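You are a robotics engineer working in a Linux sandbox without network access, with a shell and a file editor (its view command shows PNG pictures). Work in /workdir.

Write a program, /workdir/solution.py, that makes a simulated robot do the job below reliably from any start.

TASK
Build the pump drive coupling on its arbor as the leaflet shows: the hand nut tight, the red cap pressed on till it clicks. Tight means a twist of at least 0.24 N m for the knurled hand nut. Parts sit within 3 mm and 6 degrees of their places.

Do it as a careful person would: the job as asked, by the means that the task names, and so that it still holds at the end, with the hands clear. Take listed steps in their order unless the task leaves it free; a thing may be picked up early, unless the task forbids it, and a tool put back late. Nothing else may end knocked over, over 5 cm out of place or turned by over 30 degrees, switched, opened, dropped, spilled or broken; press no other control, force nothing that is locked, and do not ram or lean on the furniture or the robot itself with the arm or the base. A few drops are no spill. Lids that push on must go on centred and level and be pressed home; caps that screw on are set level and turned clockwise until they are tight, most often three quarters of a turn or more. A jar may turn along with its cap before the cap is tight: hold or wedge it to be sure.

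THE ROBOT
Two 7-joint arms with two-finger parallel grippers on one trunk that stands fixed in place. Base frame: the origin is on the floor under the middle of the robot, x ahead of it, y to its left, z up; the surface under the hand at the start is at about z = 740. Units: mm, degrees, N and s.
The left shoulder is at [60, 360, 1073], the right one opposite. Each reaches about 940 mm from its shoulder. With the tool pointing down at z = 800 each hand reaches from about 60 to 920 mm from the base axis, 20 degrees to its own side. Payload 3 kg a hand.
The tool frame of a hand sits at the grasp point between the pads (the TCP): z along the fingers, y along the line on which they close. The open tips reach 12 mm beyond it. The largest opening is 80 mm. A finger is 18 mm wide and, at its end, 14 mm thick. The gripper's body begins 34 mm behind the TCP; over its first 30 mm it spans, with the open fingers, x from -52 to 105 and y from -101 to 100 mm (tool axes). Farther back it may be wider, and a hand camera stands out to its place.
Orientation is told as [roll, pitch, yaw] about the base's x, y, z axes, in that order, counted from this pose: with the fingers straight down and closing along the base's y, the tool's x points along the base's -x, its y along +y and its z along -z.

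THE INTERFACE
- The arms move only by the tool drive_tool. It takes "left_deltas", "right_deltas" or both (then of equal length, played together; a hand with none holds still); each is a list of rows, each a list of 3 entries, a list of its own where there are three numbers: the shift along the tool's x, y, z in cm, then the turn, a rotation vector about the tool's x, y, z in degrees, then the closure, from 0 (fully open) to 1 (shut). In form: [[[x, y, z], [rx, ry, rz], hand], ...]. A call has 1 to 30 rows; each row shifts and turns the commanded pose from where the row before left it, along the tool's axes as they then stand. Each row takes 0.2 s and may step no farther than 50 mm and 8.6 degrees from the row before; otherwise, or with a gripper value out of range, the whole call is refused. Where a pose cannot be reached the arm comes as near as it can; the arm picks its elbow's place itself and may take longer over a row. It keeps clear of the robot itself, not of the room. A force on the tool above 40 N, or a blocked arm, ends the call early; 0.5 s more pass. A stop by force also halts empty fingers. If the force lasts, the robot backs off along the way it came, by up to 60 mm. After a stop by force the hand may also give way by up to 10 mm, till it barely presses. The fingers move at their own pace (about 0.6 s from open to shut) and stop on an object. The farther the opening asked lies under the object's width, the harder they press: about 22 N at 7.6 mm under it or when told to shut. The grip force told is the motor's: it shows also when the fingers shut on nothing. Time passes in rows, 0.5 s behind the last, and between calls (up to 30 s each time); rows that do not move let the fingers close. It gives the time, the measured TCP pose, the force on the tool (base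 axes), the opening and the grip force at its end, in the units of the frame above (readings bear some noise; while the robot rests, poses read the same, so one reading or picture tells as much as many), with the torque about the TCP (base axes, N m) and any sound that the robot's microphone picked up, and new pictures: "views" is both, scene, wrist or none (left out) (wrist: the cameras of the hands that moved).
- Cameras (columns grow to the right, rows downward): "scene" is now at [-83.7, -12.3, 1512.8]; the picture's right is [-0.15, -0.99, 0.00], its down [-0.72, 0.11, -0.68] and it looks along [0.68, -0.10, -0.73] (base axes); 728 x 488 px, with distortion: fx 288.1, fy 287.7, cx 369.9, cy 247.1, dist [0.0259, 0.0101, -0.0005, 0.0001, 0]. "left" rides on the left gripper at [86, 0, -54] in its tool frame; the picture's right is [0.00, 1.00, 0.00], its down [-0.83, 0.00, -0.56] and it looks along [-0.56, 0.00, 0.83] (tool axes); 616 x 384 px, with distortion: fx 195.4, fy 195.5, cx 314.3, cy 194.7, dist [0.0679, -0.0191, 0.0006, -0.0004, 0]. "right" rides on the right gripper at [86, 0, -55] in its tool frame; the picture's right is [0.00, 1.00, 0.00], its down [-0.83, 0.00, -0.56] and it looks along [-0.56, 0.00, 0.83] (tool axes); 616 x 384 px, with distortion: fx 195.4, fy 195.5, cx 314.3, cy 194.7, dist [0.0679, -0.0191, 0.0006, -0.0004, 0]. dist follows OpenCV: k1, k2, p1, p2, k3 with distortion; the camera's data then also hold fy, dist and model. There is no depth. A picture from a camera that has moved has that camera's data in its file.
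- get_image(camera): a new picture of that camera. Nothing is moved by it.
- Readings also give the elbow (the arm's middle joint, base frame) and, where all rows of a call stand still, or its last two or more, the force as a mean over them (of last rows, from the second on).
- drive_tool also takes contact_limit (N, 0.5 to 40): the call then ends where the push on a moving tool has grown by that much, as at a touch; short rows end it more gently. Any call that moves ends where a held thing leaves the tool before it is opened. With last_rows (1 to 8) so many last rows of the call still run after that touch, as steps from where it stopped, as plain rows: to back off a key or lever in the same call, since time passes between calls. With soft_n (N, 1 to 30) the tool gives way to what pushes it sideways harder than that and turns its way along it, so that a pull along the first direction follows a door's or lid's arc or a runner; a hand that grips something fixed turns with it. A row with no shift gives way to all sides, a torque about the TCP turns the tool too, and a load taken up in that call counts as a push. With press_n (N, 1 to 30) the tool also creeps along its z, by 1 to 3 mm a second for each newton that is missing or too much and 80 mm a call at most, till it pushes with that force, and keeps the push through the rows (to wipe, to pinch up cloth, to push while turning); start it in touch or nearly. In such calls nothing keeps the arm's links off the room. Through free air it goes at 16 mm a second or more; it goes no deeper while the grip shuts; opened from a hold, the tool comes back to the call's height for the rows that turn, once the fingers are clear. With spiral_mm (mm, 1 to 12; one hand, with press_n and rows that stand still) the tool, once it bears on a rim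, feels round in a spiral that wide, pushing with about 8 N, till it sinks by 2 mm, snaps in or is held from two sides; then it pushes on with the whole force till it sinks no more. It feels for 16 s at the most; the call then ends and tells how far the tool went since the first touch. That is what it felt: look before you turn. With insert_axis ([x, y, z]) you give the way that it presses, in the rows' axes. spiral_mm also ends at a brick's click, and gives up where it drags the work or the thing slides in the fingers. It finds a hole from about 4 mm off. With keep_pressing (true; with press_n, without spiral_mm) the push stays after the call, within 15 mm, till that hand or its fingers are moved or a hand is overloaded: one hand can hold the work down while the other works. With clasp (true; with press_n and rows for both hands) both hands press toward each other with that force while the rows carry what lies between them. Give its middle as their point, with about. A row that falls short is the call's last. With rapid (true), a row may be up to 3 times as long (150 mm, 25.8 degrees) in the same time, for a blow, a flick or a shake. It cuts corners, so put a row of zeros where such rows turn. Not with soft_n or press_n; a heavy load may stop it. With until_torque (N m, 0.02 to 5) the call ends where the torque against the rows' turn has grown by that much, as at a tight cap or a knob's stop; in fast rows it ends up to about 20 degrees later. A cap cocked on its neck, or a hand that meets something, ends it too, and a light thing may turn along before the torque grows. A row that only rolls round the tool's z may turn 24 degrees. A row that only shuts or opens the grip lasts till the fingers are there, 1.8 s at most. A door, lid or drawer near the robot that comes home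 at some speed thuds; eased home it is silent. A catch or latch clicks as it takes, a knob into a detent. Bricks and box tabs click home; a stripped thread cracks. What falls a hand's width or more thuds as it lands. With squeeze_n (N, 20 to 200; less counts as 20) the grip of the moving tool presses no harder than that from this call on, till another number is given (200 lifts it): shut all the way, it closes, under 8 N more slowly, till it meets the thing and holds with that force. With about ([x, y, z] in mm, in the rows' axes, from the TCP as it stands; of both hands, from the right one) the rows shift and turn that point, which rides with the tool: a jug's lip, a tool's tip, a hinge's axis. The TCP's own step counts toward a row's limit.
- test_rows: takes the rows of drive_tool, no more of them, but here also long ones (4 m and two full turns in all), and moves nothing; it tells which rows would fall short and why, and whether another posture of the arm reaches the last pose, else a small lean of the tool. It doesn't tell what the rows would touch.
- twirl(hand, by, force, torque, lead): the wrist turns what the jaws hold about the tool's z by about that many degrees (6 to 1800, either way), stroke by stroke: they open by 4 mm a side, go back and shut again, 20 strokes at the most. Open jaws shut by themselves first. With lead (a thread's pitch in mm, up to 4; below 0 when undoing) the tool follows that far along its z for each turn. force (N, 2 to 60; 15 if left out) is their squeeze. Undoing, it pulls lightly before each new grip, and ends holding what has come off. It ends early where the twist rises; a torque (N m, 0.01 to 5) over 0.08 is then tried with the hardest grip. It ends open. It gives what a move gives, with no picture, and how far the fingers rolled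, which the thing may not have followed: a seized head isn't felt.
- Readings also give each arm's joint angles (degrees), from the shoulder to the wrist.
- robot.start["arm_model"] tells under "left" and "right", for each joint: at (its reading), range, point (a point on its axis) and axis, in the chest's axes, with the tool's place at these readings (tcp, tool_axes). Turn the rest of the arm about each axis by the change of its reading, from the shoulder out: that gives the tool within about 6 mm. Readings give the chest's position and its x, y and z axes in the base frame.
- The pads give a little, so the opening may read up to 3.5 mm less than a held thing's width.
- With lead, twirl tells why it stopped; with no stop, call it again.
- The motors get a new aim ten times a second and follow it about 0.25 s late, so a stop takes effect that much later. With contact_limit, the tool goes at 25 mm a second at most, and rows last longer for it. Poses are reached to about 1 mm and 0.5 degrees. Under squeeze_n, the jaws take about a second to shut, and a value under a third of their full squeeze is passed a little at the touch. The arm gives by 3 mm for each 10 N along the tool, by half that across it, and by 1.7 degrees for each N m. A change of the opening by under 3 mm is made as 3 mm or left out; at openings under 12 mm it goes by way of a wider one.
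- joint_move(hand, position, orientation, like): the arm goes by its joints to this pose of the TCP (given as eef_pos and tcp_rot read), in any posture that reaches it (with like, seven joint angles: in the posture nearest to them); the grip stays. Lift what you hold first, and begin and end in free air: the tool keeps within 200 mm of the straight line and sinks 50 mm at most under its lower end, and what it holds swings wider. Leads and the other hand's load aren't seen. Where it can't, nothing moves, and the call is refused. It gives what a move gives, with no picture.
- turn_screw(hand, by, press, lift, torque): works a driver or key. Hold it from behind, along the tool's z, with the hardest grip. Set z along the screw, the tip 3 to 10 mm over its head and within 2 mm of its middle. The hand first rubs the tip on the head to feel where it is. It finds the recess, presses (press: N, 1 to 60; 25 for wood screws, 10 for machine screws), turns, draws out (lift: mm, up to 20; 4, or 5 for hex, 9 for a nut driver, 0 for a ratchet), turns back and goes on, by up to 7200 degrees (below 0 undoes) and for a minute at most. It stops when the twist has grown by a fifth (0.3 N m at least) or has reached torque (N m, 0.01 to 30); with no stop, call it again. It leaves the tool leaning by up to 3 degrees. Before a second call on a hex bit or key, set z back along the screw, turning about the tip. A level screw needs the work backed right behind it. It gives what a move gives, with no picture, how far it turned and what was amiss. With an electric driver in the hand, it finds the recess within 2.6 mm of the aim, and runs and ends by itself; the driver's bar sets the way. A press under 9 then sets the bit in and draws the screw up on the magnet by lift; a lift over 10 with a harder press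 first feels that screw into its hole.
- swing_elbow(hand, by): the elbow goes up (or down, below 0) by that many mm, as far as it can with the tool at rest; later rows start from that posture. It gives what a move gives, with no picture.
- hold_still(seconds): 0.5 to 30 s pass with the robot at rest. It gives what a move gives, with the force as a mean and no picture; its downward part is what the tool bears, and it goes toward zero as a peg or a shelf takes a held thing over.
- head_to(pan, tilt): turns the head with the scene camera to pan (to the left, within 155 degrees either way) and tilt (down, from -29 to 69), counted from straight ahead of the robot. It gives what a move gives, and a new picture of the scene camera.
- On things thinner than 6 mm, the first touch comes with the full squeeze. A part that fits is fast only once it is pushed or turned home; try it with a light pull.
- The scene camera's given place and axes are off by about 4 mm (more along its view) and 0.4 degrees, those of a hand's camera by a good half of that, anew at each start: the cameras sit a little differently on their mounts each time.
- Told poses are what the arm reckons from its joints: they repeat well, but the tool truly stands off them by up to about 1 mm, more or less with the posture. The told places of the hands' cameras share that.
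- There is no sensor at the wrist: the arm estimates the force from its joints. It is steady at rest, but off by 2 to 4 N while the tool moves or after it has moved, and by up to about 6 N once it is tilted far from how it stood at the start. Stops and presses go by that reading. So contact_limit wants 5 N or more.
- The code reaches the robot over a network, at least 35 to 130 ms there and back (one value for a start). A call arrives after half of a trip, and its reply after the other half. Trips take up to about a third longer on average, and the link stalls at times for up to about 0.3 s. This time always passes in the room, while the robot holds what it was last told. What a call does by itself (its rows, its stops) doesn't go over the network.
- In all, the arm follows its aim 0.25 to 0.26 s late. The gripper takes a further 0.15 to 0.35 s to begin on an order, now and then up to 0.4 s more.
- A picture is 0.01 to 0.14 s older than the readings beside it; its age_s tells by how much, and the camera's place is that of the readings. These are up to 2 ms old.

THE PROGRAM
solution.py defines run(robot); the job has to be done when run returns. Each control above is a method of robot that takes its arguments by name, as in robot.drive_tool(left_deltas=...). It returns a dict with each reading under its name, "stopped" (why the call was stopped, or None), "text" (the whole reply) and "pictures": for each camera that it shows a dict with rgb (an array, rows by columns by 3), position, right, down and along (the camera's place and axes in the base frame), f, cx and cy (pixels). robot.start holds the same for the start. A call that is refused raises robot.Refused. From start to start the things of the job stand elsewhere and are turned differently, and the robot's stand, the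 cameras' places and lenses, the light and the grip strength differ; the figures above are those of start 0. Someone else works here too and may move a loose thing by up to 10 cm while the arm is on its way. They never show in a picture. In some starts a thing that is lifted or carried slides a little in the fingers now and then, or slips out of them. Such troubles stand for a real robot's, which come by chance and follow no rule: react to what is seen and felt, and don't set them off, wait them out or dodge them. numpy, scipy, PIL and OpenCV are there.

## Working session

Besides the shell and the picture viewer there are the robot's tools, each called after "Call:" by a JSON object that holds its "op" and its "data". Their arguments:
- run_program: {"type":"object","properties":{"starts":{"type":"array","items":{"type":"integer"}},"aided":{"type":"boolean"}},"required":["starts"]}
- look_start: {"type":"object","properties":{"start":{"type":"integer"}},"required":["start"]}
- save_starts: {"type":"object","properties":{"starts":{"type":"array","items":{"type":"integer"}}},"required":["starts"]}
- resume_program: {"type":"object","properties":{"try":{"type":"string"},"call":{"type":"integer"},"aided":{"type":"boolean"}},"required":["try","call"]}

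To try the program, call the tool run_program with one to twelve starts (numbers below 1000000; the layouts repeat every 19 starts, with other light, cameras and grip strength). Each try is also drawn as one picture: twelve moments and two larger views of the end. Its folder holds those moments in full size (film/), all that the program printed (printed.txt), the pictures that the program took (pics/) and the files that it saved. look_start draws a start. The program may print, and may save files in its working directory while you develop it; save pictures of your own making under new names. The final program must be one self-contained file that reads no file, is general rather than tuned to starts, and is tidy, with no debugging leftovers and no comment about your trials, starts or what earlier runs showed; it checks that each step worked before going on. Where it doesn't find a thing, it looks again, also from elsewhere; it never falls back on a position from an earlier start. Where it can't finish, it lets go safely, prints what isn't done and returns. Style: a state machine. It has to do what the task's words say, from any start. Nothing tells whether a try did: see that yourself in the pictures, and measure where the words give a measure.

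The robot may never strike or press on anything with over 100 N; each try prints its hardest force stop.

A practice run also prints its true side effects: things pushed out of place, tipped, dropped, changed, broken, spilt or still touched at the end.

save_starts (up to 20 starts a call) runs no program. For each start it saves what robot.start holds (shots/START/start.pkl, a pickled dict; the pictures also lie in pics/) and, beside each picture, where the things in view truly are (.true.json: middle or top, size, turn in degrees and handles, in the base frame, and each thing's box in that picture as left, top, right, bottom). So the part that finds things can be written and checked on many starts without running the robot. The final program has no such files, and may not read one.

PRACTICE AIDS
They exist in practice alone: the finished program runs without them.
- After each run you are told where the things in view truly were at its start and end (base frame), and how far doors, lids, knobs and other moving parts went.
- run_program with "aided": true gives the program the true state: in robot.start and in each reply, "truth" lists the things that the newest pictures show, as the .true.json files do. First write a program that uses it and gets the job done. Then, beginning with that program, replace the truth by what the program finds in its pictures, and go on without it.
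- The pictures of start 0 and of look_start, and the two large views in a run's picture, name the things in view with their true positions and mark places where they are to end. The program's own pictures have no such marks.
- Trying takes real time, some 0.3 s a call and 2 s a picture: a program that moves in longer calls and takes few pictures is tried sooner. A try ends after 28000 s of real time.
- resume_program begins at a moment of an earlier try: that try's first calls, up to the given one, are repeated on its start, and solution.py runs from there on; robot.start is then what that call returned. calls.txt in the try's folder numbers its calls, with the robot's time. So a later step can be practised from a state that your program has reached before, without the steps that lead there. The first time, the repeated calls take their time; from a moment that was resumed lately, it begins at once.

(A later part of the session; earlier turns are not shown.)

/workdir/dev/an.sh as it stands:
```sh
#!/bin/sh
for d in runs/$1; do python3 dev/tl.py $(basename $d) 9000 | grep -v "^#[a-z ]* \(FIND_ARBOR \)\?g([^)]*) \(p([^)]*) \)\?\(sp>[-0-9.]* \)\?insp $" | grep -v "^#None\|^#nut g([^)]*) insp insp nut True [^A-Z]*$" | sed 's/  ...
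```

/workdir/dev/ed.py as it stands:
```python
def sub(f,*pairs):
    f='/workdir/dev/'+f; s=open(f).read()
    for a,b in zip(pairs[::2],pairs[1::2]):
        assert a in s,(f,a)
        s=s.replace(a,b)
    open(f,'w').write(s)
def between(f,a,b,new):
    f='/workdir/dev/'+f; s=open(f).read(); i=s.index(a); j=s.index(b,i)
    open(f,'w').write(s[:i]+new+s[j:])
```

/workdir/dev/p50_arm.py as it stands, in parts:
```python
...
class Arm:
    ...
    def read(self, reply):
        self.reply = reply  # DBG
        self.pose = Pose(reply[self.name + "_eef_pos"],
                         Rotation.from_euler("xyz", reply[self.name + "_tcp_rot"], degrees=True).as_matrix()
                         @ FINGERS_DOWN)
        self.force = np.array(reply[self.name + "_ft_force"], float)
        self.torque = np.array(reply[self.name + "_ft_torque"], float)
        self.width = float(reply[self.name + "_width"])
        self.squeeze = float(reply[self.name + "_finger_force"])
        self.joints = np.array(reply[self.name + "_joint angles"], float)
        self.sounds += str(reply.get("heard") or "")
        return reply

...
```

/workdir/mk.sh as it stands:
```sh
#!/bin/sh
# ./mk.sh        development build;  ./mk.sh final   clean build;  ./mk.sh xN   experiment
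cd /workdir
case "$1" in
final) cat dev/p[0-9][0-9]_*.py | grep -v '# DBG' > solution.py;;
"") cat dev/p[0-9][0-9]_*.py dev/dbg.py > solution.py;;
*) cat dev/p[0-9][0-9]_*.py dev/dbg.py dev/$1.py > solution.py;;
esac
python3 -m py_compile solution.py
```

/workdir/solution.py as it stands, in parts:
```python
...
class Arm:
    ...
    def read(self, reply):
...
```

Call:
{"op": "run_program", "data": {"starts": [115,116,117,118,119,120,121,122,123,124,125,126], "aided": true}}

```text
start 115: the program ran to its end; ended at 834 s after 367 calls; force stops 0; side effects: none; picture: runs/044_start115/film.png
truly, at the start (base frame, mm): drive pin middle [668.0, 287.0, 762.0], turned 124.0 degrees; coupling bush middle [602.0, -383.0, 757.0], turned 82.0 degrees; drive pin middle [727.0, 101.0, 762.0], turned 77.0 degrees; coupling bush middle [765.0, 42.0, 757.0], turned 19.0 degrees; drive pin middle [391.0, 250.0, 762.0], turned 34.0 degrees; coupling bush middle [596.0, -103.0, 757.0], turned 10.0 degrees; drive pin middle [797.0, 278.0, 762.0], turned -138.0 degrees; coupling bush middle [720.0, -79.0, 757.0], turned -109.0 degrees; square-bore drive hub middle [523.0, 192.0, 753.0], turned -150.0 degrees; spacer collar middle [514.0, -18.0, 745.0], turned -149.0 degrees; pump-side hub middle [713.0, -210.0, 756.0], turned 161.0 degrees; thrust washer middle [487.0, -248.0, 754.0], turned -95.0 degrees; knurled hand nut middle [494.0, -135.0, 748.0], turned -141.0 degrees; thread guard cap middle [626.0, 215.0, 747.0], turned -179.0 degrees; pin rack middle [725.0, 290.0, 750.0], turned -90.0 degrees; washer stand middle [487.0, -248.0, 746.0], turned -95.0 degrees
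truly, at the end (base frame, mm): coupling bush middle [609.0, 61.0, 793.0], turned 177.0 degrees; drive pin middle [609.0, 61.0, 788.0], turned 18.0 degrees; coupling bush middle [661.0, 62.0, 793.0], turned -142.0 degrees; drive pin middle [661.0, 61.0, 788.0], turned 124.0 degrees; coupling bush middle [661.0, 10.0, 793.0], turned -89.0 degrees; drive pin middle [609.0, 9.0, 788.0], turned -125.0 degrees; coupling bush middle [609.0, 9.0, 793.0], turned -19.0 degrees; square-bore drive hub middle [635.0, 35.0, 777.0], turned 180.0 degrees; pump-side hub middle [635.0, 35.0, 816.0], turned -179.0 degrees; thrust washer middle [635.0, 35.0, 834.0], turned 19.0 degrees; knurled hand nut middle [635.0, 35.0, 844.0], turned 168.0 degrees; thread guard cap middle [635.0, 35.0, 863.0], turned 163.0 degrees
The coupling is built.

start 116: the program ran to its end; ended at 984 s after 419 calls; force stops 0; side effects: none; picture: runs/044_start116/film.png
truly, at the start (base frame, mm): drive pin middle [757.0, 47.0, 762.0], turned 89.0 degrees; coupling bush middle [680.0, -341.0, 757.0], turned -133.0 degrees; drive pin middle [756.0, 13.0, 762.0], turned -37.0 degrees; coupling bush middle [573.0, -290.0, 757.0], turned -111.0 degrees; drive pin middle [570.0, 137.0, 762.0], turned 133.0 degrees; coupling bush middle [789.0, -252.0, 757.0], turned 0.0 degrees; drive pin middle [788.0, 124.0, 762.0], turned -86.0 degrees; coupling bush middle [783.0, -379.0, 757.0], turned -70.0 degrees; square-bore drive hub middle [836.0, 267.0, 753.0], turned -60.0 degrees; spacer collar middle [590.0, 83.0, 745.0], turned -165.0 degrees; pump-side hub middle [428.0, -91.0, 756.0], turned -134.0 degrees; thrust washer middle [501.0, -370.0, 754.0], turned -60.0 degrees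; knurled hand nut middle [658.0, -278.0, 748.0], turned 156.0 degrees; thread guard cap middle [454.0, 85.0, 747.0], turned 34.0 degrees; pin rack middle [725.0, 190.0, 750.0], turned -90.0 degrees; washer stand middle [501.0, -370.0, 746.0], turned -60.0 degrees
truly, at the end (base frame, mm): drive pin middle [609.0, -91.0, 788.0], turned 144.0 degrees; drive pin middle [661.0, -91.0, 788.0], turned 54.0 degrees; coupling bush middle [661.0, -91.0, 793.0], turned 150.0 degrees; drive pin middle [661.0, -39.0, 788.0], turned 62.0 degrees; coupling bush middle [609.0, -91.0, 793.0], turned 175.0 degrees; drive pin middle [609.0, -39.0, 788.0], turned -155.0 degrees; coupling bush middle [609.0, -39.0, 793.0], turned -50.0 degrees; square-bore drive hub middle [635.0, -65.0, 777.0], turned 90.0 degrees; spacer collar middle [635.0, -65.0, 795.0], turned 179.0 degrees; pump-side hub middle [635.0, -65.0, 816.0], turned -90.0 degrees; knurled hand nut middle [635.0, -65.0, 844.0], turned 127.0 degrees; thread guard cap middle [635.0, -65.0, 863.0], turned 21.0 degrees
The coupling is built.

start 117: the program ran to its end; ended at 814 s after 368 calls; force stops 0; side effects: none; picture: runs/044_start117/film.png
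truly, at the start (base frame, mm): drive pin middle [632.0, 63.0, 762.0], turned -21.0 degrees; coupling bush middle [772.0, -164.0, 757.0], turned -131.0 degrees; drive pin middle [701.0, 61.0, 762.0], turned -102.0 degrees; coupling bush middle [708.0, -290.0, 757.0], turned 6.0 degrees; drive pin middle [574.0, 355.0, 762.0], turned 177.0 degrees; coupling bush middle [795.0, -344.0, 757.0], turned 18.0 degrees; drive pin middle [631.0, 101.0, 762.0], turned 66.0 degrees; coupling bush middle [791.0, -412.0, 757.0], turned -135.0 degrees; square-bore drive hub middle [524.0, 30.0, 753.0], turned 54.0 degrees; spacer collar middle [543.0, 244.0, 745.0], turned 135.0 degrees; pump-side hub middle [515.0, -211.0, 756.0], turned -157.0 degrees; thrust washer middle [702.0, -420.0, 754.0], turned -76.0 degrees; knurled hand nut middle [743.0, -227.0, 748.0], turned 120.0 degrees; thread guard cap middle [665.0, 132.0, 747.0], turned -151.0 degrees; washer stand middle [702.0, -420.0, 746.0], turned -76.0 degrees; pin rack middle [775.0, 190.0, 750.0], turned -90.0 degrees
truly, at the end (base frame, mm): coupling bush middle [659.0, -91.0, 793.0], turned -67.0 degrees; drive pin middle [659.0, -38.0, 788.0], turned 158.0 degrees; coupling bush middle [711.0, -38.0, 793.0], turned 32.0 degrees; drive pin middle [711.0, -38.0, 788.0], turned -102.0 degrees; coupling bush middle [659.0, -39.0, 793.0], turned 21.0 degrees; drive pin middle [659.0, -91.0, 788.0], turned 45.0 degrees; coupling bush middle [711.0, -90.0, 793.0], turned 58.0 degrees; square-bore drive hub middle [685.0, -64.0, 777.0], turned 0.0 degrees; pump-side hub middle [685.0, -65.0, 816.0], turned -90.0 degrees; thrust washer middle [685.0, -64.0, 834.0], turned 17.0 degrees; knurled hand nut middle [685.0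, -65.0, 844.0], turned 76.0 degrees; thread guard cap middle [685.0, -65.0, 863.0], turned -143.0 degrees
The coupling is built.

start 118: the program ran to its end; ended at 896 s after 395 calls; force stops 0; side effects: none; picture: runs/044_start118/film.png
truly, at the start (base frame, mm): drive pin middle [719.0, 180.0, 762.0], turned -37.0 degrees; coupling bush middle [572.0, -118.0, 757.0], turned -76.0 degrees; drive pin middle [750.0, 131.0, 762.0], turned 53.0 degrees; coupling bush middle [539.0, -266.0, 757.0], turned 163.0 degrees; drive pin middle [658.0, 387.0, 762.0], turned 76.0 degrees; coupling bush middle [757.0, 23.0, 757.0], turned 163.0 degrees; drive pin middle [504.0, 196.0, 762.0], turned 38.0 degrees; coupling bush middle [673.0, -108.0, 757.0], turned -180.0 degrees; square-bore drive hub middle [424.0, 341.0, 753.0], turned 13.0 degrees; spacer collar middle [664.0, 474.0, 745.0], turned 152.0 degrees; pump-side hub middle [449.0, 70.0, 756.0], turned 163.0 degrees; thrust washer middle [649.0, -250.0, 754.0], turned -92.0 degrees; knurled hand nut middle [499.0, -75.0, 748.0], turned 156.0 degrees; thread guard cap middle [668.0, 344.0, 747.0], turned 13.0 degrees; washer stand middle [649.0, -250.0, 746.0], turned -92.0 degrees; pin rack middle [725.0, 340.0, 750.0], turned -90.0 degrees
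truly, at the end (base frame, mm): drive pin middle [608.0, 59.0, 788.0], turned -58.0 degrees; coupling bush middle [660.0, 58.0, 793.0], turned 14.0 degrees; drive pin middle [610.0, 112.0, 788.0], turned -138.0 degrees; coupling bush middle [610.0, 112.0, 793.0], turned -108.0 degrees; drive pin middle [662.0, 110.0, 788.0], turned 144.0 degrees; coupling bush middle [608.0, 60.0, 793.0], turned -167.0 degrees; coupling bush middle [661.0, 111.0, 793.0], turned 34.0 degrees; square-bore drive hub middle [635.0, 85.0, 777.0], turned -2.0 degrees; pump-side hub middle [635.0, 85.0, 816.0], turned 178.0 degrees; thrust washer middle [635.0, 84.0, 834.0], turned 10.0 degrees; knurled hand nut middle [635.0, 85.0, 844.0], turned 78.0 degrees; thread guard cap middle [635.0, 85.0, 863.0], turned -59.0 degrees
The coupling is built.

start 119: the program ran to its end; ended at 948 s after 427 calls; force stops 0; side effects: none; picture: runs/044_start119/film.png
truly, at the start (base frame, mm): drive pin middle [678.0, 366.0, 762.0], turned -130.0 degrees; coupling bush middle [741.0, -247.0, 757.0], turned -156.0 degrees; drive pin middle [740.0, 118.0, 762.0], turned 80.0 degrees; coupling bush middle [783.0, -197.0, 757.0], turned -94.0 degrees; drive pin middle [745.0, -123.0, 762.0], turned 57.0 degrees; coupling bush middle [633.0, -435.0, 757.0], turned 70.0 degrees; drive pin middle [745.0, -41.0, 762.0], turned 15.0 degrees; coupling bush middle [737.0, -411.0, 757.0], turned -102.0 degrees; square-bore drive hub middle [577.0, 214.0, 753.0], turned 35.0 degrees; spacer collar middle [524.0, -41.0, 745.0], turned 164.0 degrees; pump-side hub middle [616.0, -213.0, 756.0], turned 163.0 degrees; thrust washer middle [582.0, -361.0, 754.0], turned -92.0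 degrees; knurled hand nut middle [461.0, -113.0, 748.0], turned 132.0 degrees; thread guard cap middle [759.0, 56.0, 747.0], turned -173.0 degrees; washer stand middle [582.0, -361.0, 746.0], turned -92.0 degrees; coupling leaflet middle [912.0, -117.0, 873.0], turned -88.0 degrees
truly, at the end (base frame, mm): drive pin middle [662.0, 11.0, 788.0], turned -60.0 degrees; coupling bush middle [609.0, 12.0, 793.0], turned -64.0 degrees; drive pin middle [608.0, -40.0, 788.0], turned 91.0 degrees; coupling bush middle [608.0, -40.0, 793.0], turned -92.0 degrees; coupling bush middle [662.0, 11.0, 793.0], turned 91.0 degrees; drive pin middle [610.0, 12.0, 788.0], turned 15.0 degrees; coupling bush middle [661.0, -42.0, 793.0], turned -173.0 degrees; square-bore drive hub middle [635.0, -15.0, 777.0], turned -2.0 degrees; pump-side hub middle [635.0, -15.0, 816.0], turned 179.0 degrees; thrust washer middle [635.0, -14.0, 834.0], turned 13.0 degrees; knurled hand nut middle [635.0, -15.0, 844.0], turned 40.0 degrees; thread guard cap middle [635.0, -15.0, 863.0], turned 122.0 degrees
The pin could not be taken where it was seen; looking again.
The coupling is built.

start 120: the program ran to its end; ended at 1074 s after 461 calls; force stops 0; side effects: none; picture: runs/044_start120/film.png
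truly, at the start (base frame, mm): drive pin middle [650.0, 279.0, 762.0], turned -104.0 degrees; coupling bush middle [543.0, 19.0, 757.0], turned 41.0 degrees; drive pin middle [765.0, 6.0, 762.0], turned 105.0 degrees; coupling bush middle [531.0, -52.0, 757.0], turned -46.0 degrees; drive pin middle [822.0, 208.0, 762.0], turned -9.0 degrees; coupling bush middle [711.0, -275.0, 757.0], turned 63.0 degrees; drive pin middle [490.0, -62.0, 762.0], turned -140.0 degrees; coupling bush middle [804.0, -374.0, 757.0], turned 0.0 degrees; square-bore drive hub middle [614.0, 135.0, 753.0], turned -87.0 degrees; spacer collar middle [482.0, 1.0, 745.0], turned 98.0 degrees; pump-side hub middle [575.0, -215.0, 756.0], turned 72.0 degrees; thrust washer middle [545.0, -347.0, 754.0], turned -73.0 degrees; knurled hand nut middle [752.0, -196.0, 748.0], turned -91.0 degrees; thread guard cap middle [578.0, 232.0, 747.0], turned -81.0 degrees; pin rack middle [725.0, 190.0, 750.0], turned -90.0 degrees; washer stand middle [545.0, -347.0, 746.0], turned -73.0 degrees
truly, at the end (base frame, mm): drive pin middle [661.0, -39.0, 788.0], turned -24.0 degrees; coupling bush middle [609.0, -39.0, 793.0], turned 36.0 degrees; drive pin middle [609.0, -39.0, 788.0], turned 44.0 degrees; coupling bush middle [661.0, -39.0, 793.0], turned -123.0 degrees; drive pin middle [609.0, -91.0, 788.0], turned 53.0 degrees; coupling bush middle [662.0, -91.0, 793.0], turned -17.0 degrees; coupling bush middle [609.0, -92.0, 793.0], turned 156.0 degrees; square-bore drive hub middle [635.0, -65.0, 777.0], turned 90.0 degrees; pump-side hub middle [635.0, -65.0, 816.0], turned 91.0 degrees; thrust washer middle [635.0, -65.0, 834.0], turned 11.0 degrees; knurled hand nut middle [635.0, -65.0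, 844.0], turned -92.0 degrees; thread guard cap middle [635.0, -65.0, 863.0], turned -94.0 degrees
The pin could not be taken where it was seen; looking again.
The pump hub has slipped out of the fingers; looking for it.
The coupling is built.

start 121: the program ran to its end; ended at 810 s after 359 calls; force stops 0; side effects: none; picture: runs/044_start121/film.png
truly, at the start (base frame, mm): drive pin middle [393.0, 161.0, 762.0], turned -109.0 degrees; coupling bush middle [789.0, 30.0, 757.0], turned -129.0 degrees; drive pin middle [589.0, 428.0, 762.0], turned 77.0 degrees; coupling bush middle [667.0, -320.0, 757.0], turned 83.0 degrees; drive pin middle [726.0, 101.0, 762.0], turned 99.0 degrees; coupling bush middle [681.0, -18.0, 757.0], turned -78.0 degrees; drive pin middle [776.0, 74.0, 762.0], turned -6.0 degrees; coupling bush middle [634.0, -107.0, 757.0], turned 52.0 degrees; square-bore drive hub middle [570.0, 298.0, 753.0], turned 83.0 degrees; spacer collar middle [459.0, 131.0, 745.0], turned 80.0 degrees; pump-side hub middle [525.0, -106.0, 756.0], turned -117.0 degrees; thrust washer middle [516.0, -246.0, 754.0], turned -100.0 degrees; knurled hand nut middle [641.0, -212.0, 748.0], turned -54.0 degrees; thread guard cap middle [773.0, 271.0, 747.0], turned -136.0 degrees; washer stand middle [516.0, -246.0, 746.0], turned -100.0 degrees; pin rack middle [725.0, 340.0, 750.0], turned -90.0 degrees
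truly, at the end (base frame, mm): drive pin middle [662.0, 111.0, 788.0], turned 31.0 degrees; coupling bush middle [609.0, 59.0, 793.0], turned -115.0 degrees; coupling bush middle [661.0, 59.0, 793.0], turned -28.0 degrees; drive pin middle [609.0, 60.0, 788.0], turned 129.0 degrees; coupling bush middle [609.0, 112.0, 793.0], turned -6.0 degrees; drive pin middle [609.0, 112.0, 788.0], turned -176.0 degrees; coupling bush middle [662.0, 111.0, 793.0], turned -126.0 degrees; square-bore drive hub middle [635.0, 85.0, 777.0], turned -1.0 degrees; pump-side hub middle [635.0, 85.0, 816.0], turned -90.0 degrees; thrust washer middle [635.0, 85.0, 834.0], turned 54.0 degrees; knurled hand nut middle [635.0, 85.0, 844.0], turned -93.0 degrees; thread guard cap middle [635.0, 85.0, 863.0], turned -166.0 degrees
The coupling is built.

start 122: the program ran to its end; ended at 922 s after 413 calls; force stops 0; side effects: none; picture: runs/044_start122/film.png
truly, at the start (base frame, mm): drive pin middle [892.0, 210.0, 762.0], turned 112.0 degrees; coupling bush middle [781.0, -26.0, 757.0], turned -125.0 degrees; drive pin middle [674.0, 109.0, 762.0], turned -8.0 degrees; coupling bush middle [725.0, -19.0, 757.0], turned 39.0 degrees; drive pin middle [516.0, 275.0, 762.0], turned -106.0 degrees; coupling bush middle [494.0, -100.0, 757.0], turned 15.0 degrees; drive pin middle [628.0, 92.0, 762.0], turned -161.0 degrees; coupling bush middle [688.0, -462.0, 757.0], turned 98.0 degrees; square-bore drive hub middle [488.0, 143.0, 753.0], turned 108.0 degrees; spacer collar middle [539.0, -23.0, 745.0], turned 11.0 degrees; pump-side hub middle [694.0, -284.0, 756.0], turned 29.0 degrees; thrust washer middle [487.0, -377.0, 754.0], turned -53.0 degrees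; knurled hand nut middle [512.0, -218.0, 748.0], turned -158.0 degrees; thread guard cap middle [592.0, 87.0, 747.0], turned 140.0 degrees; pin rack middle [725.0, 190.0, 750.0], turned -90.0 degrees; washer stand middle [487.0, -377.0, 746.0], turned -53.0 degrees
truly, at the end (base frame, mm): drive pin middle [609.0, -39.0, 788.0], turned 81.0 degrees; coupling bush middle [609.0, -39.0, 793.0], turned -138.0 degrees; drive pin middle [661.0, -91.0, 788.0], turned 141.0 degrees; coupling bush middle [609.0, -91.0, 793.0], turned 109.0 degrees; drive pin middle [609.0, -91.0, 788.0], turned -169.0 degrees; coupling bush middle [661.0, -91.0, 793.0], turned -62.0 degrees; drive pin middle [661.0, -39.0, 788.0], turned 68.0 degrees; coupling bush middle [661.0, -39.0, 793.0], turned 92.0 degrees; square-bore drive hub middle [635.0, -65.0, 777.0], turned -1.0 degrees; pump-side hub middle [635.0, -65.0, 816.0], turned 90.0 degrees; thrust washer middle [635.0, -65.0, 834.0], turned 12.0 degrees; knurled hand nut middle [635.0, -65.0, 844.0], turned 161.0 degrees; thread guard cap middle [635.0, -65.0, 863.0], turned 119.0 degrees
The bush could not be taken where it was seen; looking again.
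The coupling is built.

start 123: the program ran to its end; ended at 1033 s after 466 calls; force stops 0; side effects: none; picture: runs/044_start123/film.png
truly, at the start (base frame, mm): drive pin middle [635.0, 257.0, 762.0], turned -137.0 degrees; coupling bush middle [770.0, -58.0, 757.0], turned -99.0 degrees; drive pin middle [645.0, 210.0, 762.0], turned -146.0 degrees; coupling bush middle [647.0, -369.0, 757.0], turned 47.0 degrees; drive pin middle [773.0, 111.0, 762.0], turned 70.0 degrees; coupling bush middle [857.0, -340.0, 757.0], turned 39.0 degrees; drive pin middle [730.0, 118.0, 762.0], turned 138.0 degrees; coupling bush middle [575.0, -291.0, 757.0], turned -18.0 degrees; square-bore drive hub middle [549.0, 430.0, 753.0], turned 69.0 degrees; spacer collar middle [488.0, 125.0, 745.0], turned -130.0 degrees; pump-side hub middle [465.0, -83.0, 756.0], turned -135.0 degrees; thrust washer middle [675.0, -261.0, 754.0], turned -116.0 degrees; knurled hand nut middle [824.0, -173.0, 748.0], turned -64.0 degrees; thread guard cap middle [807.0, 382.0, 747.0], turned 99.0 degrees; pin rack middle [725.0, 340.0, 750.0], turned -90.0 degrees; washer stand middle [675.0, -261.0, 746.0], turned -116.0 degrees
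truly, at the end (base frame, mm): drive pin middle [662.0, 111.0, 788.0], turned -49.0 degrees; coupling bush middle [662.0, 110.0, 793.0], turned 99.0 degrees; coupling bush middle [608.0, 60.0, 793.0], turned 176.0 degrees; drive pin middle [610.0, 112.0, 788.0], turned 11.0 degrees; coupling bush middle [610.0, 113.0, 793.0], turned 36.0 degrees; drive pin middle [608.0, 60.0, 788.0], turned 121.0 degrees; coupling bush middle [660.0, 58.0, 793.0], turned -126.0 degrees; square-bore drive hub middle [635.0, 85.0, 777.0], turned -1.0 degrees; pump-side hub middle [635.0, 85.0, 816.0], turned -93.0 degrees; thrust washer middle [635.0, 86.0, 834.0], turned 10.0 degrees; knurled hand nut middle [635.0, 85.0, 844.0], turned -74.0 degrees; thread guard cap middle [635.0, 85.0, 863.0], turned 53.0 degrees
The bush has slipped out of the fingers; looking for it.
The cap has slipped out of the fingers; looking for it.
The coupling is built.

start 124: the program ran to its end; ended at 1024 s after 461 calls; force stops 0; side effects: none; picture: runs/044_start124/film.png
truly, at the start (base frame, mm): drive pin middle [584.0, 212.0, 762.0], turned 166.0 degrees; coupling bush middle [544.0, -479.0, 757.0], turned -148.0 degrees; drive pin middle [460.0, 114.0, 762.0], turned 124.0 degrees; coupling bush middle [765.0, -174.0, 757.0], turned -26.0 degrees; drive pin middle [768.0, -44.0, 762.0], turned -138.0 degrees; coupling bush middle [760.0, -410.0, 757.0], turned 132.0 degrees; drive pin middle [608.0, 61.0, 762.0], turned 136.0 degrees; coupling bush middle [735.0, -467.0, 757.0], turned 122.0 degrees; square-bore drive hub middle [471.0, -72.0, 753.0], turned -95.0 degrees; spacer collar middle [538.0, 191.0, 745.0], turned -89.0 degrees; pump-side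 hub middle [678.0, -283.0, 756.0], turned -162.0 degrees; thrust washer middle [610.0, -447.0, 754.0], turned -91.0 degrees; knurled hand nut middle [565.0, -254.0, 748.0], turned 36.0 degrees; thread guard cap middle [498.0, 274.0, 747.0], turned -100.0 degrees; inlet dust cap middle [565.0, 460.0, 748.0], turned -90.0 degrees; inlet dust cap middle [625.0, 460.0, 748.0], turned -90.0 degrees
truly, at the end (base frame, mm): drive pin middle [609.0, -89.0, 788.0], turned 16.0 degrees; coupling bush middle [661.0, -141.0, 793.0], turned 151.0 degrees; drive pin middle [661.0, -142.0, 788.0], turned 6.0 degrees; coupling bush middle [609.0, -142.0, 793.0], turned 111.0 degrees; coupling bush middle [609.0, -89.0, 793.0], turned 148.0 degrees; drive pin middle [661.0, -89.0, 788.0], turned 100.0 degrees; coupling bush middle [661.0, -89.0, 793.0], turned 131.0 degrees; square-bore drive hub middle [635.0, -115.0, 777.0], turned -90.0 degrees; pump-side hub middle [635.0, -115.0, 816.0], turned -180.0 degrees; thrust washer middle [635.0, -115.0, 834.0], turned -17.0 degrees; knurled hand nut middle [635.0, -115.0, 844.0], turned -2.0 degrees; thread guard cap middle [635.0, -115.0, 863.0], turned 169.0 degrees
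The bush has slipped out of the fingers; looking for it.
The pump hub has slipped out of the fingers; looking for it.
The coupling is built.

start 125: the program ran to its end; ended at 847 s after 380 calls; force stops 0; side effects: none; picture: runs/044_start125/film.png
truly, at the start (base frame, mm): drive pin middle [704.0, -29.0, 762.0], turned 41.0 degrees; coupling bush middle [769.0, -357.0, 757.0], turned 140.0 degrees; drive pin middle [470.0, 168.0, 762.0], turned 115.0 degrees; coupling bush middle [488.0, -398.0, 757.0], turned -65.0 degrees; drive pin middle [479.0, 120.0, 762.0], turned 13.0 degrees; coupling bush middle [548.0, -100.0, 757.0], turned -122.0 degrees; drive pin middle [743.0, -39.0, 762.0], turned -3.0 degrees; coupling bush middle [634.0, -130.0, 757.0], turned -106.0 degrees; square-bore drive hub middle [612.0, 173.0, 753.0], turned -67.0 degrees; spacer collar middle [536.0, 298.0, 745.0], turned -18.0 degrees; pump-side hub middle [701.0, -240.0, 756.0], turned 91.0 degrees; thrust washer middle [600.0, -324.0, 754.0], turned -89.0 degrees; knurled hand nut middle [706.0, -382.0, 748.0], turned 7.0 degrees; thread guard cap middle [447.0, -50.0, 747.0], turned -125.0 degrees; washer stand middle [600.0, -324.0, 746.0], turned -89.0 degrees; pin rack middle [725.0, 240.0, 750.0], turned -90.0 degrees
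truly, at the end (base frame, mm): drive pin middle [609.0, -41.0, 788.0], turned 101.0 degrees; coupling bush middle [610.0, -42.0, 793.0], turned -76.0 degrees; drive pin middle [662.0, -41.0, 788.0], turned -13.0 degrees; coupling bush middle [662.0, -40.0, 793.0], turned -136.0 degrees; drive pin middle [661.0, 11.0, 788.0], turned 115.0 degrees; coupling bush middle [661.0, 12.0, 793.0], turned -84.0 degrees; drive pin middle [609.0, 11.0, 788.0], turned -12.0 degrees; coupling bush middle [609.0, 11.0, 793.0], turned -87.0 degrees; square-bore drive hub middle [635.0, -15.0, 777.0], turned -90.0 degrees; spacer collar middle [635.0, -15.0, 795.0], turned -89.0 degrees; pump-side hub middle [635.0, -15.0, 816.0], turned 93.0 degrees; thrust washer middle [635.0, -15.0, 834.0], turned -16.0 degrees; knurled hand nut middle [635.0, -15.0, 844.0], turned -12.0 degrees; thread guard cap middle [635.0, -15.0, 863.0], turned -125.0 degrees
The coupling is built.

start 126: the program ran to its end; ended at 1152 s after 495 calls; force stops 0; side effects: none; picture: runs/044_start126/film.png
truly, at the start (base frame, mm): drive pin middle [530.0, 139.0, 762.0], turned 31.0 degrees; coupling bush middle [769.0, 14.0, 757.0], turned -113.0 degrees; drive pin middle [663.0, 320.0, 762.0], turned 142.0 degrees; coupling bush middle [706.0, -284.0, 757.0], turned 126.0 degrees; drive pin middle [669.0, -103.0, 762.0], turned -137.0 degrees; coupling bush middle [883.0, -338.0, 757.0], turned -160.0 degrees; drive pin middle [770.0, 335.0, 762.0], turned -8.0 degrees; coupling bush middle [781.0, -288.0, 757.0], turned -108.0 degrees; square-bore drive hub middle [466.0, 15.0, 753.0], turned 65.0 degrees; spacer collar middle [840.0, 255.0, 745.0], turned 27.0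 degrees; pump-side hub middle [602.0, -198.0, 756.0], turned 31.0 degrees; thrust washer middle [506.0, -327.0, 754.0], turned -68.0 degrees; knurled hand nut middle [735.0, -152.0, 748.0], turned -122.0 degrees; thread guard cap middle [647.0, 149.0, 747.0], turned 102.0 degrees; washer stand middle [506.0, -327.0, 746.0], turned -68.0 degrees; pin rack middle [725.0, 240.0, 750.0], turned -90.0 degrees
truly, at the end (base frame, mm): coupling bush middle [610.0, 13.0, 793.0], turned 58.0 degrees; drive pin middle [662.0, 10.0, 788.0], turned -141.0 degrees; coupling bush middle [660.0, -42.0, 793.0], turned -44.0 degrees; drive pin middle [610.0, 13.0, 788.0], turned -120.0 degrees; coupling bush middle [608.0, -39.0, 793.0], turned -154.0 degrees; drive pin middle [608.0, -40.0, 788.0], turned -36.0 degrees; coupling bush middle [662.0, 10.0, 793.0], turned 162.0 degrees; square-bore drive hub middle [635.0, -15.0, 777.0], turned 88.0 degrees; pump-side hub middle [635.0, -15.0, 816.0], turned 177.0 degrees; thrust washer middle [635.0, -15.0, 834.0], turned 14.0 degrees; knurled hand nut middle [635.0, -15.0, 844.0], turned -128.0 degrees; thread guard cap middle [635.0, -15.0, 863.0], turned 148.0 degrees
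The bush could not be taken where it was seen; looking again.
The bush has slipped out of the fingers; looking for it.
The bush has slipped out of the fingers; looking for it.
The coupling is built.
```

```bash
cd /workdir; dev/an.sh '044*' 330 | grep -v "^#cap g([^)]*) \(p([^)]*) \)\?off\|^#pin g([^)]*) close([^)]*) insp $"
```

```text
044_start115 
044_start116 
#pin g(r y230 t15 c20) ih([5.49 0.22 -3.11] -0.06 0.73 29 err [3.5 -1.8 -4.] tilt 0) ih([-0.46 0.82 0.54] -0.08 0.86 36 err [3.5 -2.3 -3.5] tilt 0) sp>-2.0 insp 
#bush g(r y100 t15 c9) insp(z-1.83 s0.9 n29 t[0.0]) 
044_start117 
#bush g(r y50 t0 c9) insp(z-2.05 s0.71 n58 t[0.0]) 
044_start118 
044_start119 
#pin g(r y140 t15 c10) ih([-1.4 -0.15 -3.14] 0.19 0.7 26 err [0.7 0.1 -3.3] tilt 0) sp>-3.4 insp 
#pin g(l y-120 t15 c11) close(0.17 e[-1.9, 0.7, -0.5]) MISS SURVEY g(l y-130 t15 c10) insp 
#bush g(r y0 t0 c19) ih([5.4 -0.97 -0.23] -0.06 0.65 83 err [-3.3 0.7 -0.6] tilt 1) insp 
044_start120 
#drive hub FIND_ARBOR g(l y40 t45 c15) p(t45) ih([0.89 0.33 -7.99] 0.19 0.92 196 err [0.3 -0.6 -0.2] tilt 1 yaw 2.2) insp 
#pin g(r y180 t15 c13) close(0.25 e[1.3, -1.6, -0.5]) MISS SURVEY g(r y180 t15 c13) ih([4.49 -1.11 -2.25] -0.14 0.78 48 err [-1. 3.4 -2.7] tilt 0) sp>-1.4 insp 
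#pump hub g(r y60 t30 c12) p(t30) drop RECOVER LOST SURVEY STUDY st(l0 0.82 e[-0.1 1.6 -0.6] t0) g(r y60 t30 c12) p(t30) insp 
044_start121 
044_start122 
#bush g(r y40 t15 c9) close(0.01 e[-13.9, -55.1, -0.5]) MISS SURVEY g(r y40 t15 c10) close(0.82 e[-3.3, -1.0, -0.5]) insp 
044_start123 
#bush g(r y40 t30 c10) p(t30) drop RECOVER LOST insp(z1.96 s0.0 n199 t[0.0]) SURVEY s(0.75 e0 t90) T(bush [560, 171, 752] 90) g(r y150 t30 c13) p(t30) insp 
#bush STUDY st(l90 0.85 e[-0.3 -0.2 -0.3] t90) g(l y95 t45 c33) p(t-45) insp 
#cap g(l y-40 t0 c6) drop LOST SURVEY STUDY st(l0 0.96 e[0.3 -0.1 -0.4] t0) g(l y-40 t0 c6) off [0.7 -0.9 -3.9] 4.26 insp 
044_start124 
#bush g(r y140 t15 c9) drop RECOVER LOST SURVEY s(0.89 e2 t180) g(r y120 t30 c9) p(t30) insp 
#pump hub g(r y110 t30 c12) p(t30) drop RECOVER LOST SURVEY STUDY st(l0 0.86 e[-1.1 -1.4 -0.2] t0) g(r y110 t30 c12) p(t30) sp>3.1 insp 
044_start125 
#pin g(r y100 t15 c11) close(0.76 e[-0.9, 2.9, -0.5]) sp>-2.4 insp 
#bush g(r y100 t15 c9) close(0.83 e[-1.0, 3.1, -0.5]) ih([0.76 -0.1 -1.14] 0.05 0.75 63 err [-1.5 3.6 -1.3] tilt 0) insp 
044_start126 
#drive hub FIND_ARBOR g(r y90 t45 c14) p(t45) insp(z1.82 s0.87 n190 t[0.0]) 
#pin g(l y-40 t15 c11) close(0.43 e[0.1, 0.2, -0.5]) ih([0.52 0.56 -19.92] -0.15 0.81 40 err [-0.9 -0.1 -0.3] tilt 1) insp 
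#pin g(l y-130 t15 c9) ih([1.41 -0.46 -21.45] -0.12 0.62 40 err [-1.1 -0.3 -1.2] tilt 1) insp 
#bush g(r y30 t15 c9) close(0.0 e[34.9, -51.5, -0.5]) MISS SURVEY g(r y140 t15 c10) insp 
#bush g(l y-170 t30 c14) p(t30) drop RECOVER LOST SURVEY s(0.74 e4 t0) s(0.7 e1 t90) T(bush [729, 51, 752] 90) g(r y50 t-15 c29) sp>3.4 insp 
#bush STUDY st(l90 0.81 e[0. -0.4 -0.3] t90) g(l y-138 t-15 c58) STAGE drop RECOVER LOST SURVEY s(0.52 e2 t90) T(bush [438, -42, 752] 90) STUDY st(l90 0.77 e[2. -1.4 -0.3] t90) g(r y133 t45 c18) p(t-45) insp 
#nut g(r y0 t0 c1) ih([-0.88 -1.42 -3.21] 0.16 0.85 109 err [1.9 -0.4 0.2] tilt 0) insp insp nut True [-0.03 -0.17 96.29] 0.62 err [1.3 -1.5 0.5] tilt 0 
```

```bash
cd /workdir; ./mk.sh final; wc -l solution.py; awk 'length>120{print FILENAME": "FNR}' solution.py; grep -n "DBG\|note(\|dbg\|Spy\|pickle\|open(\|truth\|start [0-9]\|trial\b" solution.py | head -20; python3 -m pyflakes solution.py 2>&1 | head; python3 - <<'E'
import ast,re,collections
src=open('/workdir/solution.py').read()
t=ast.parse(src)
names=[n.name for n in ast.walk(t) if isinstance(n,(ast.FunctionDef,ast.ClassDef))]+[x.id for n in t.body if isinstance(n,ast.Assign) for tg in n.targets for x in ast.walk(tg) if isinstance(x,ast.Name)]
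print([n for n in names if len(re.findall(r'\b'+n+r'\b',src))<2])
attrs=set(re.findall(r'self\.(\w+)',src))
print([a for a in attrs if len(re.findall(r'\.'+a+r'\b',src))<2])
E
grep -n "^#\|  # " solution.py; sed -n '/^def examine/,/^def fit_propped/p;/^def find(/,/^def turned/p' solution.py
```

```text
1916 solution.py
492:    def moved(trial):
493:        return frame.nudged(trial[:6]) * frame.inverse() * pose
495:    def pixels_at(view, points, trial):
496:        camera = None if mount_slack is None else view.told.nudged(trial[6:])
497:        return view.project(moved(trial).out(points), camera)
751:    def trial(x, z):
757:    best = max((trial(x, z) for x in (0, -5, 5) for z in range(4, -25, -4)), key=lambda fit: fit.support)
python3.13: No module named pyflakes
['__mul__']
['give_up', 'press_cap', 'torque', 'undisturbed', 'tried_in_vain', 'host', 'take_up_play', 'finish', 'approach', 'push_cap', 'insert', 'study', 'recover', 'bench_colour', 'edges']
13:# ---------------------------------------------------------------- geometry
246:# ---------------------------------------------------------------- the kit and the hand (mm)
343:# ---------------------------------------------------------------- pictures and edge fitting
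529:# ---------------------------------------------------------------- finding things
800:# ---------------------------------------------------------------- the arms
1006:# ---------------------------------------------------------------- planning
1255:# ---------------------------------------------------------------- the job
1299:    # ---- what is known
1377:    # ---- moving about
1427:    # ---- looking
1472:    # ---- states: finding things
1575:    # ---- states: taking a part
1728:    # ---- states: putting it on
1843:    # ---- states: the nut
1898:    # ---- the end
def examine(views, kind, pose, bodies=()):
    """Fits a thing near this pose in the four views that show it best, each by itself."""
    counts = [len(np.unique(view.edge_points(kind.solids[:1 + 9 * (kind.period > 0)], pose, bodies)[1] // 4, axis=0))
              for view in views]
    chosen = [views[k] for k in np.argsort(counts)[::-1][:4] if counts[k] >= max(7, 0.55 * max(counts))]
    if not chosen:
        return Fit(pose)
    if kind.period == 90:
        starts = [spun(kind, pose, yaw).shifted(nearer * flat(heading(chosen[0].eye - pose.p)))
                  for nearer in (0, 12) for yaw in range(-40, 50, 10)]
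    elif kind.period:
        starts = [pose * Pose([x, y, 0]) for x in (-8, 0, 8) for y in (-42, -8, 0, 8, 42)]
    if kind.period:
        pose = max((fit_at_rest(chosen[:1], kind, start, bodies) for start in starts), key=lambda fit: fit.support).pose
    fits = [fit_at_rest([view], kind, pose, bodies) for view in chosen]
    weights = np.array([fit.support ** 2 * fit.count + 1e-6 for fit in fits])
    changes = [np.r_[pose.into(fit.pose.p), rotvec(pose.R.T @ fit.pose.R)] for fit in fits]
    return Fit(pose.nudged(np.average(changes, axis=0, weights=weights)),
               np.average([fit.support for fit in fits], weights=[fit.count + 1 for fit in fits]),
               sum(fit.count for fit in fits))


def fit_propped(views, kind, pose, bodies):
def find(views, kind, spots, rests, bodies=(), tries=3, close=False):
    """Fits of this kind, the best first. rests: lists of poses on the origin, one for each lean.

    close: the views are near enough to make out a thing that leans on another.
    """
    paint_map = {PIN: RodMap, CAP: CapMap}.get(kind, PaintMap)(views, kind.paint, bodies)
    poses = [pose for alike in rests for pose in likely_places(paint_map, kind, spots, alike, tries)]
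    yaws = range(36, 360, 36) if kind is CAP else [] if kind.flips else [180]
    poses += [spun(kind, pose, yaw) for pose in poses if lean_of(pose) == 90 for yaw in yaws]
    fits = [examine(views, kind, pose, bodies) for pose in poses]
    if close and max((fit.support for fit in fits), default=1) < 0.7:
        fits.sort(key=lambda fit: -fit.support)
        fits += [fit_propped(views, kind, fit.pose, bodies) for fit in fits[:3]]
        if lean_of(fits[0].pose) == 90:
            fits += [examine(views, kind, spun(kind, fits[0].pose, yaw).shifted(shift), bodies)
                     for yaw in (-12, 0, 12) for shift in grid([-5, 0, 5], [-5, 0, 5], 0)]
    for fit in fits:
        covered = hidden(kind.middle(fit.pose)[None], fit.pose.p + 1000 * UP, bodies, 0)[0]
        fit.support *= 0 if covered else paint_map.match(kind, fit.pose)

    def same(one, other):
        overlap = Body(kind.solids, other).distance(one.out(kind.inner)).min() < 0
        return overlap or lean_of(one) == lean_of(other) and norm(one.p - other.p) < 16

    apart = []
    for fit in sorted(fits, key=lambda fit: -fit.merit):
        if fit.support > 0.2 and not any(same(fit.pose, other.pose) for other in apart):
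            apart.append(fit)
    return sorted(apart, key=lambda fit: -fit.support)


def turned(kind, yaws, lean=0):
```

```bash
cd /workdir; for s in 115 118 123; do awk '/STATE tighten/{f=1} /STATE choose cap/{f=0} f' runs/044_start$s/log.txt | grep -v "pic\|register\|seat " | cut -c1-230; done; grep -n "until_torque" runs/044_start115/calls.txt | cut -c1-300 | head -3; tail -3 runs/044_start115/calls.txt | cut -c1-200
```

```text
STATE tighten nut 763.4
  stroke 150.0 96.05 35.0 [0.3 0.  1.8] [-0.06 -0.03  0.26]
   [338] stopped in row 2 (right hand): the torque grew by the amount asked; the commanded pose is now the measured one
  stroke 1.4 96.05 34.2 [0.7 2.8 0.9] [-0.32  0.52 -0.05]
   [342] stopped in row 2 (right hand): the torque grew by the amount asked; the commanded pose is now the measured one
  stroke 1.21 96.05 34.2 [0.4 3.  0.8] [-0.05 -0.42  0.08]
  inspect [ 0.79  0.96 -0.87] 0.05 0.66 77 err [ 1.   1.2 -0.9] tilt 0
  nut True [ 0.15 -0.63 95.11] 0.66 err [ 1.   1.2 -0.9] tilt 0
STATE tighten nut 787.2
  stroke 150.0 95.88 35.2 [-1.2  1.9  3.1] [-0.39  0.11 -0.03]
  stroke 150.0 95.88 35.2 [-0.1  1.4  0.5] [-0.12  0.02  0.17]
  stroke 150.0 95.88 35.2 [0.1 1.  1.7] [0.05 0.03 0.14]
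  stroke 150.0 95.88 35.0 [0.6 0.7 0.9] [-0.07  0.04  0.23]
   [366] stopped in row 3 (right hand): the torque grew by the amount asked; the commanded pose is now the measured one
  stroke 7.06 95.88 34.3 [-0.1  1.5  1. ] [ 0.03  0.13 -0.07]
   [370] stopped in row 3 (right hand): the torque grew by the amount asked; the commanded pose is now the measured one
  stroke 5.57 95.88 34.1 [1.  2.3 0.7] [-0.2   0.37 -0.2 ]
  inspect [ 0.36 -0.3   0.4 ] -0.11 0.71 77 err [ 1.1 -0.4  0.2] tilt 0
  nut True [-0.05 -0.34 96.28] 0.71 err [ 1.1 -0.4  0.2] tilt 0
STATE tighten nut 894.7
  stroke 150.0 96.18 34.8 [-1.9 -2.   1.4] [ 0.2  -0.2   0.47]
   [403] stopped in row 3 (right hand): the torque grew by the amount asked; the commanded pose is now the measured one
  stroke 7.39 96.18 34.2 [-0.6  0.8  1.3] [ 0.01 -0.48  0.2 ]
   [407] stopped in row 3 (right hand): the torque grew by the amount asked; the commanded pose is now the measured one
  stroke 7.7 96.18 34.2 [-1.9 -2.5  1.9] [ 0.07 -0.24  0.41]
  inspect [ 0.08 -0.26  0.26] -0.01 0.74 80 err [0.2 2.  0.3] tilt 0
  nut True [-0.18 -0.17 96.44] 0.74 err [0.2 2.  0.3] tilt 0
365 829.1 s drive_tool
366 829.2 s get_image
367 833.6 s drive_tool
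```

```bash
cd /workdir/dev; PYTHONPATH=. python3 - <<'E'
from ed import *
sub('p50_arm.py','''self.torque = np.array(reply[self.name + "_ft_torque"], float)\n''','''self.torque = np.array(reply[self.name + "_ft_torque"], float)  # DBG\n''')
E
cd ..; ./mk.sh final; grep -n "torque" solution.py; awk 'length>120' solution.py | wc -l; cp solution.py dev_old/final_b.py; md5sum solution.py
```

```text
1879:        tight = all(self.stroke(60, until_torque=NUT_TWIST) < 40 for _ in range(2))
0
1dad77f38f23a94be3aa4afe5b1f830f  solution.py
```

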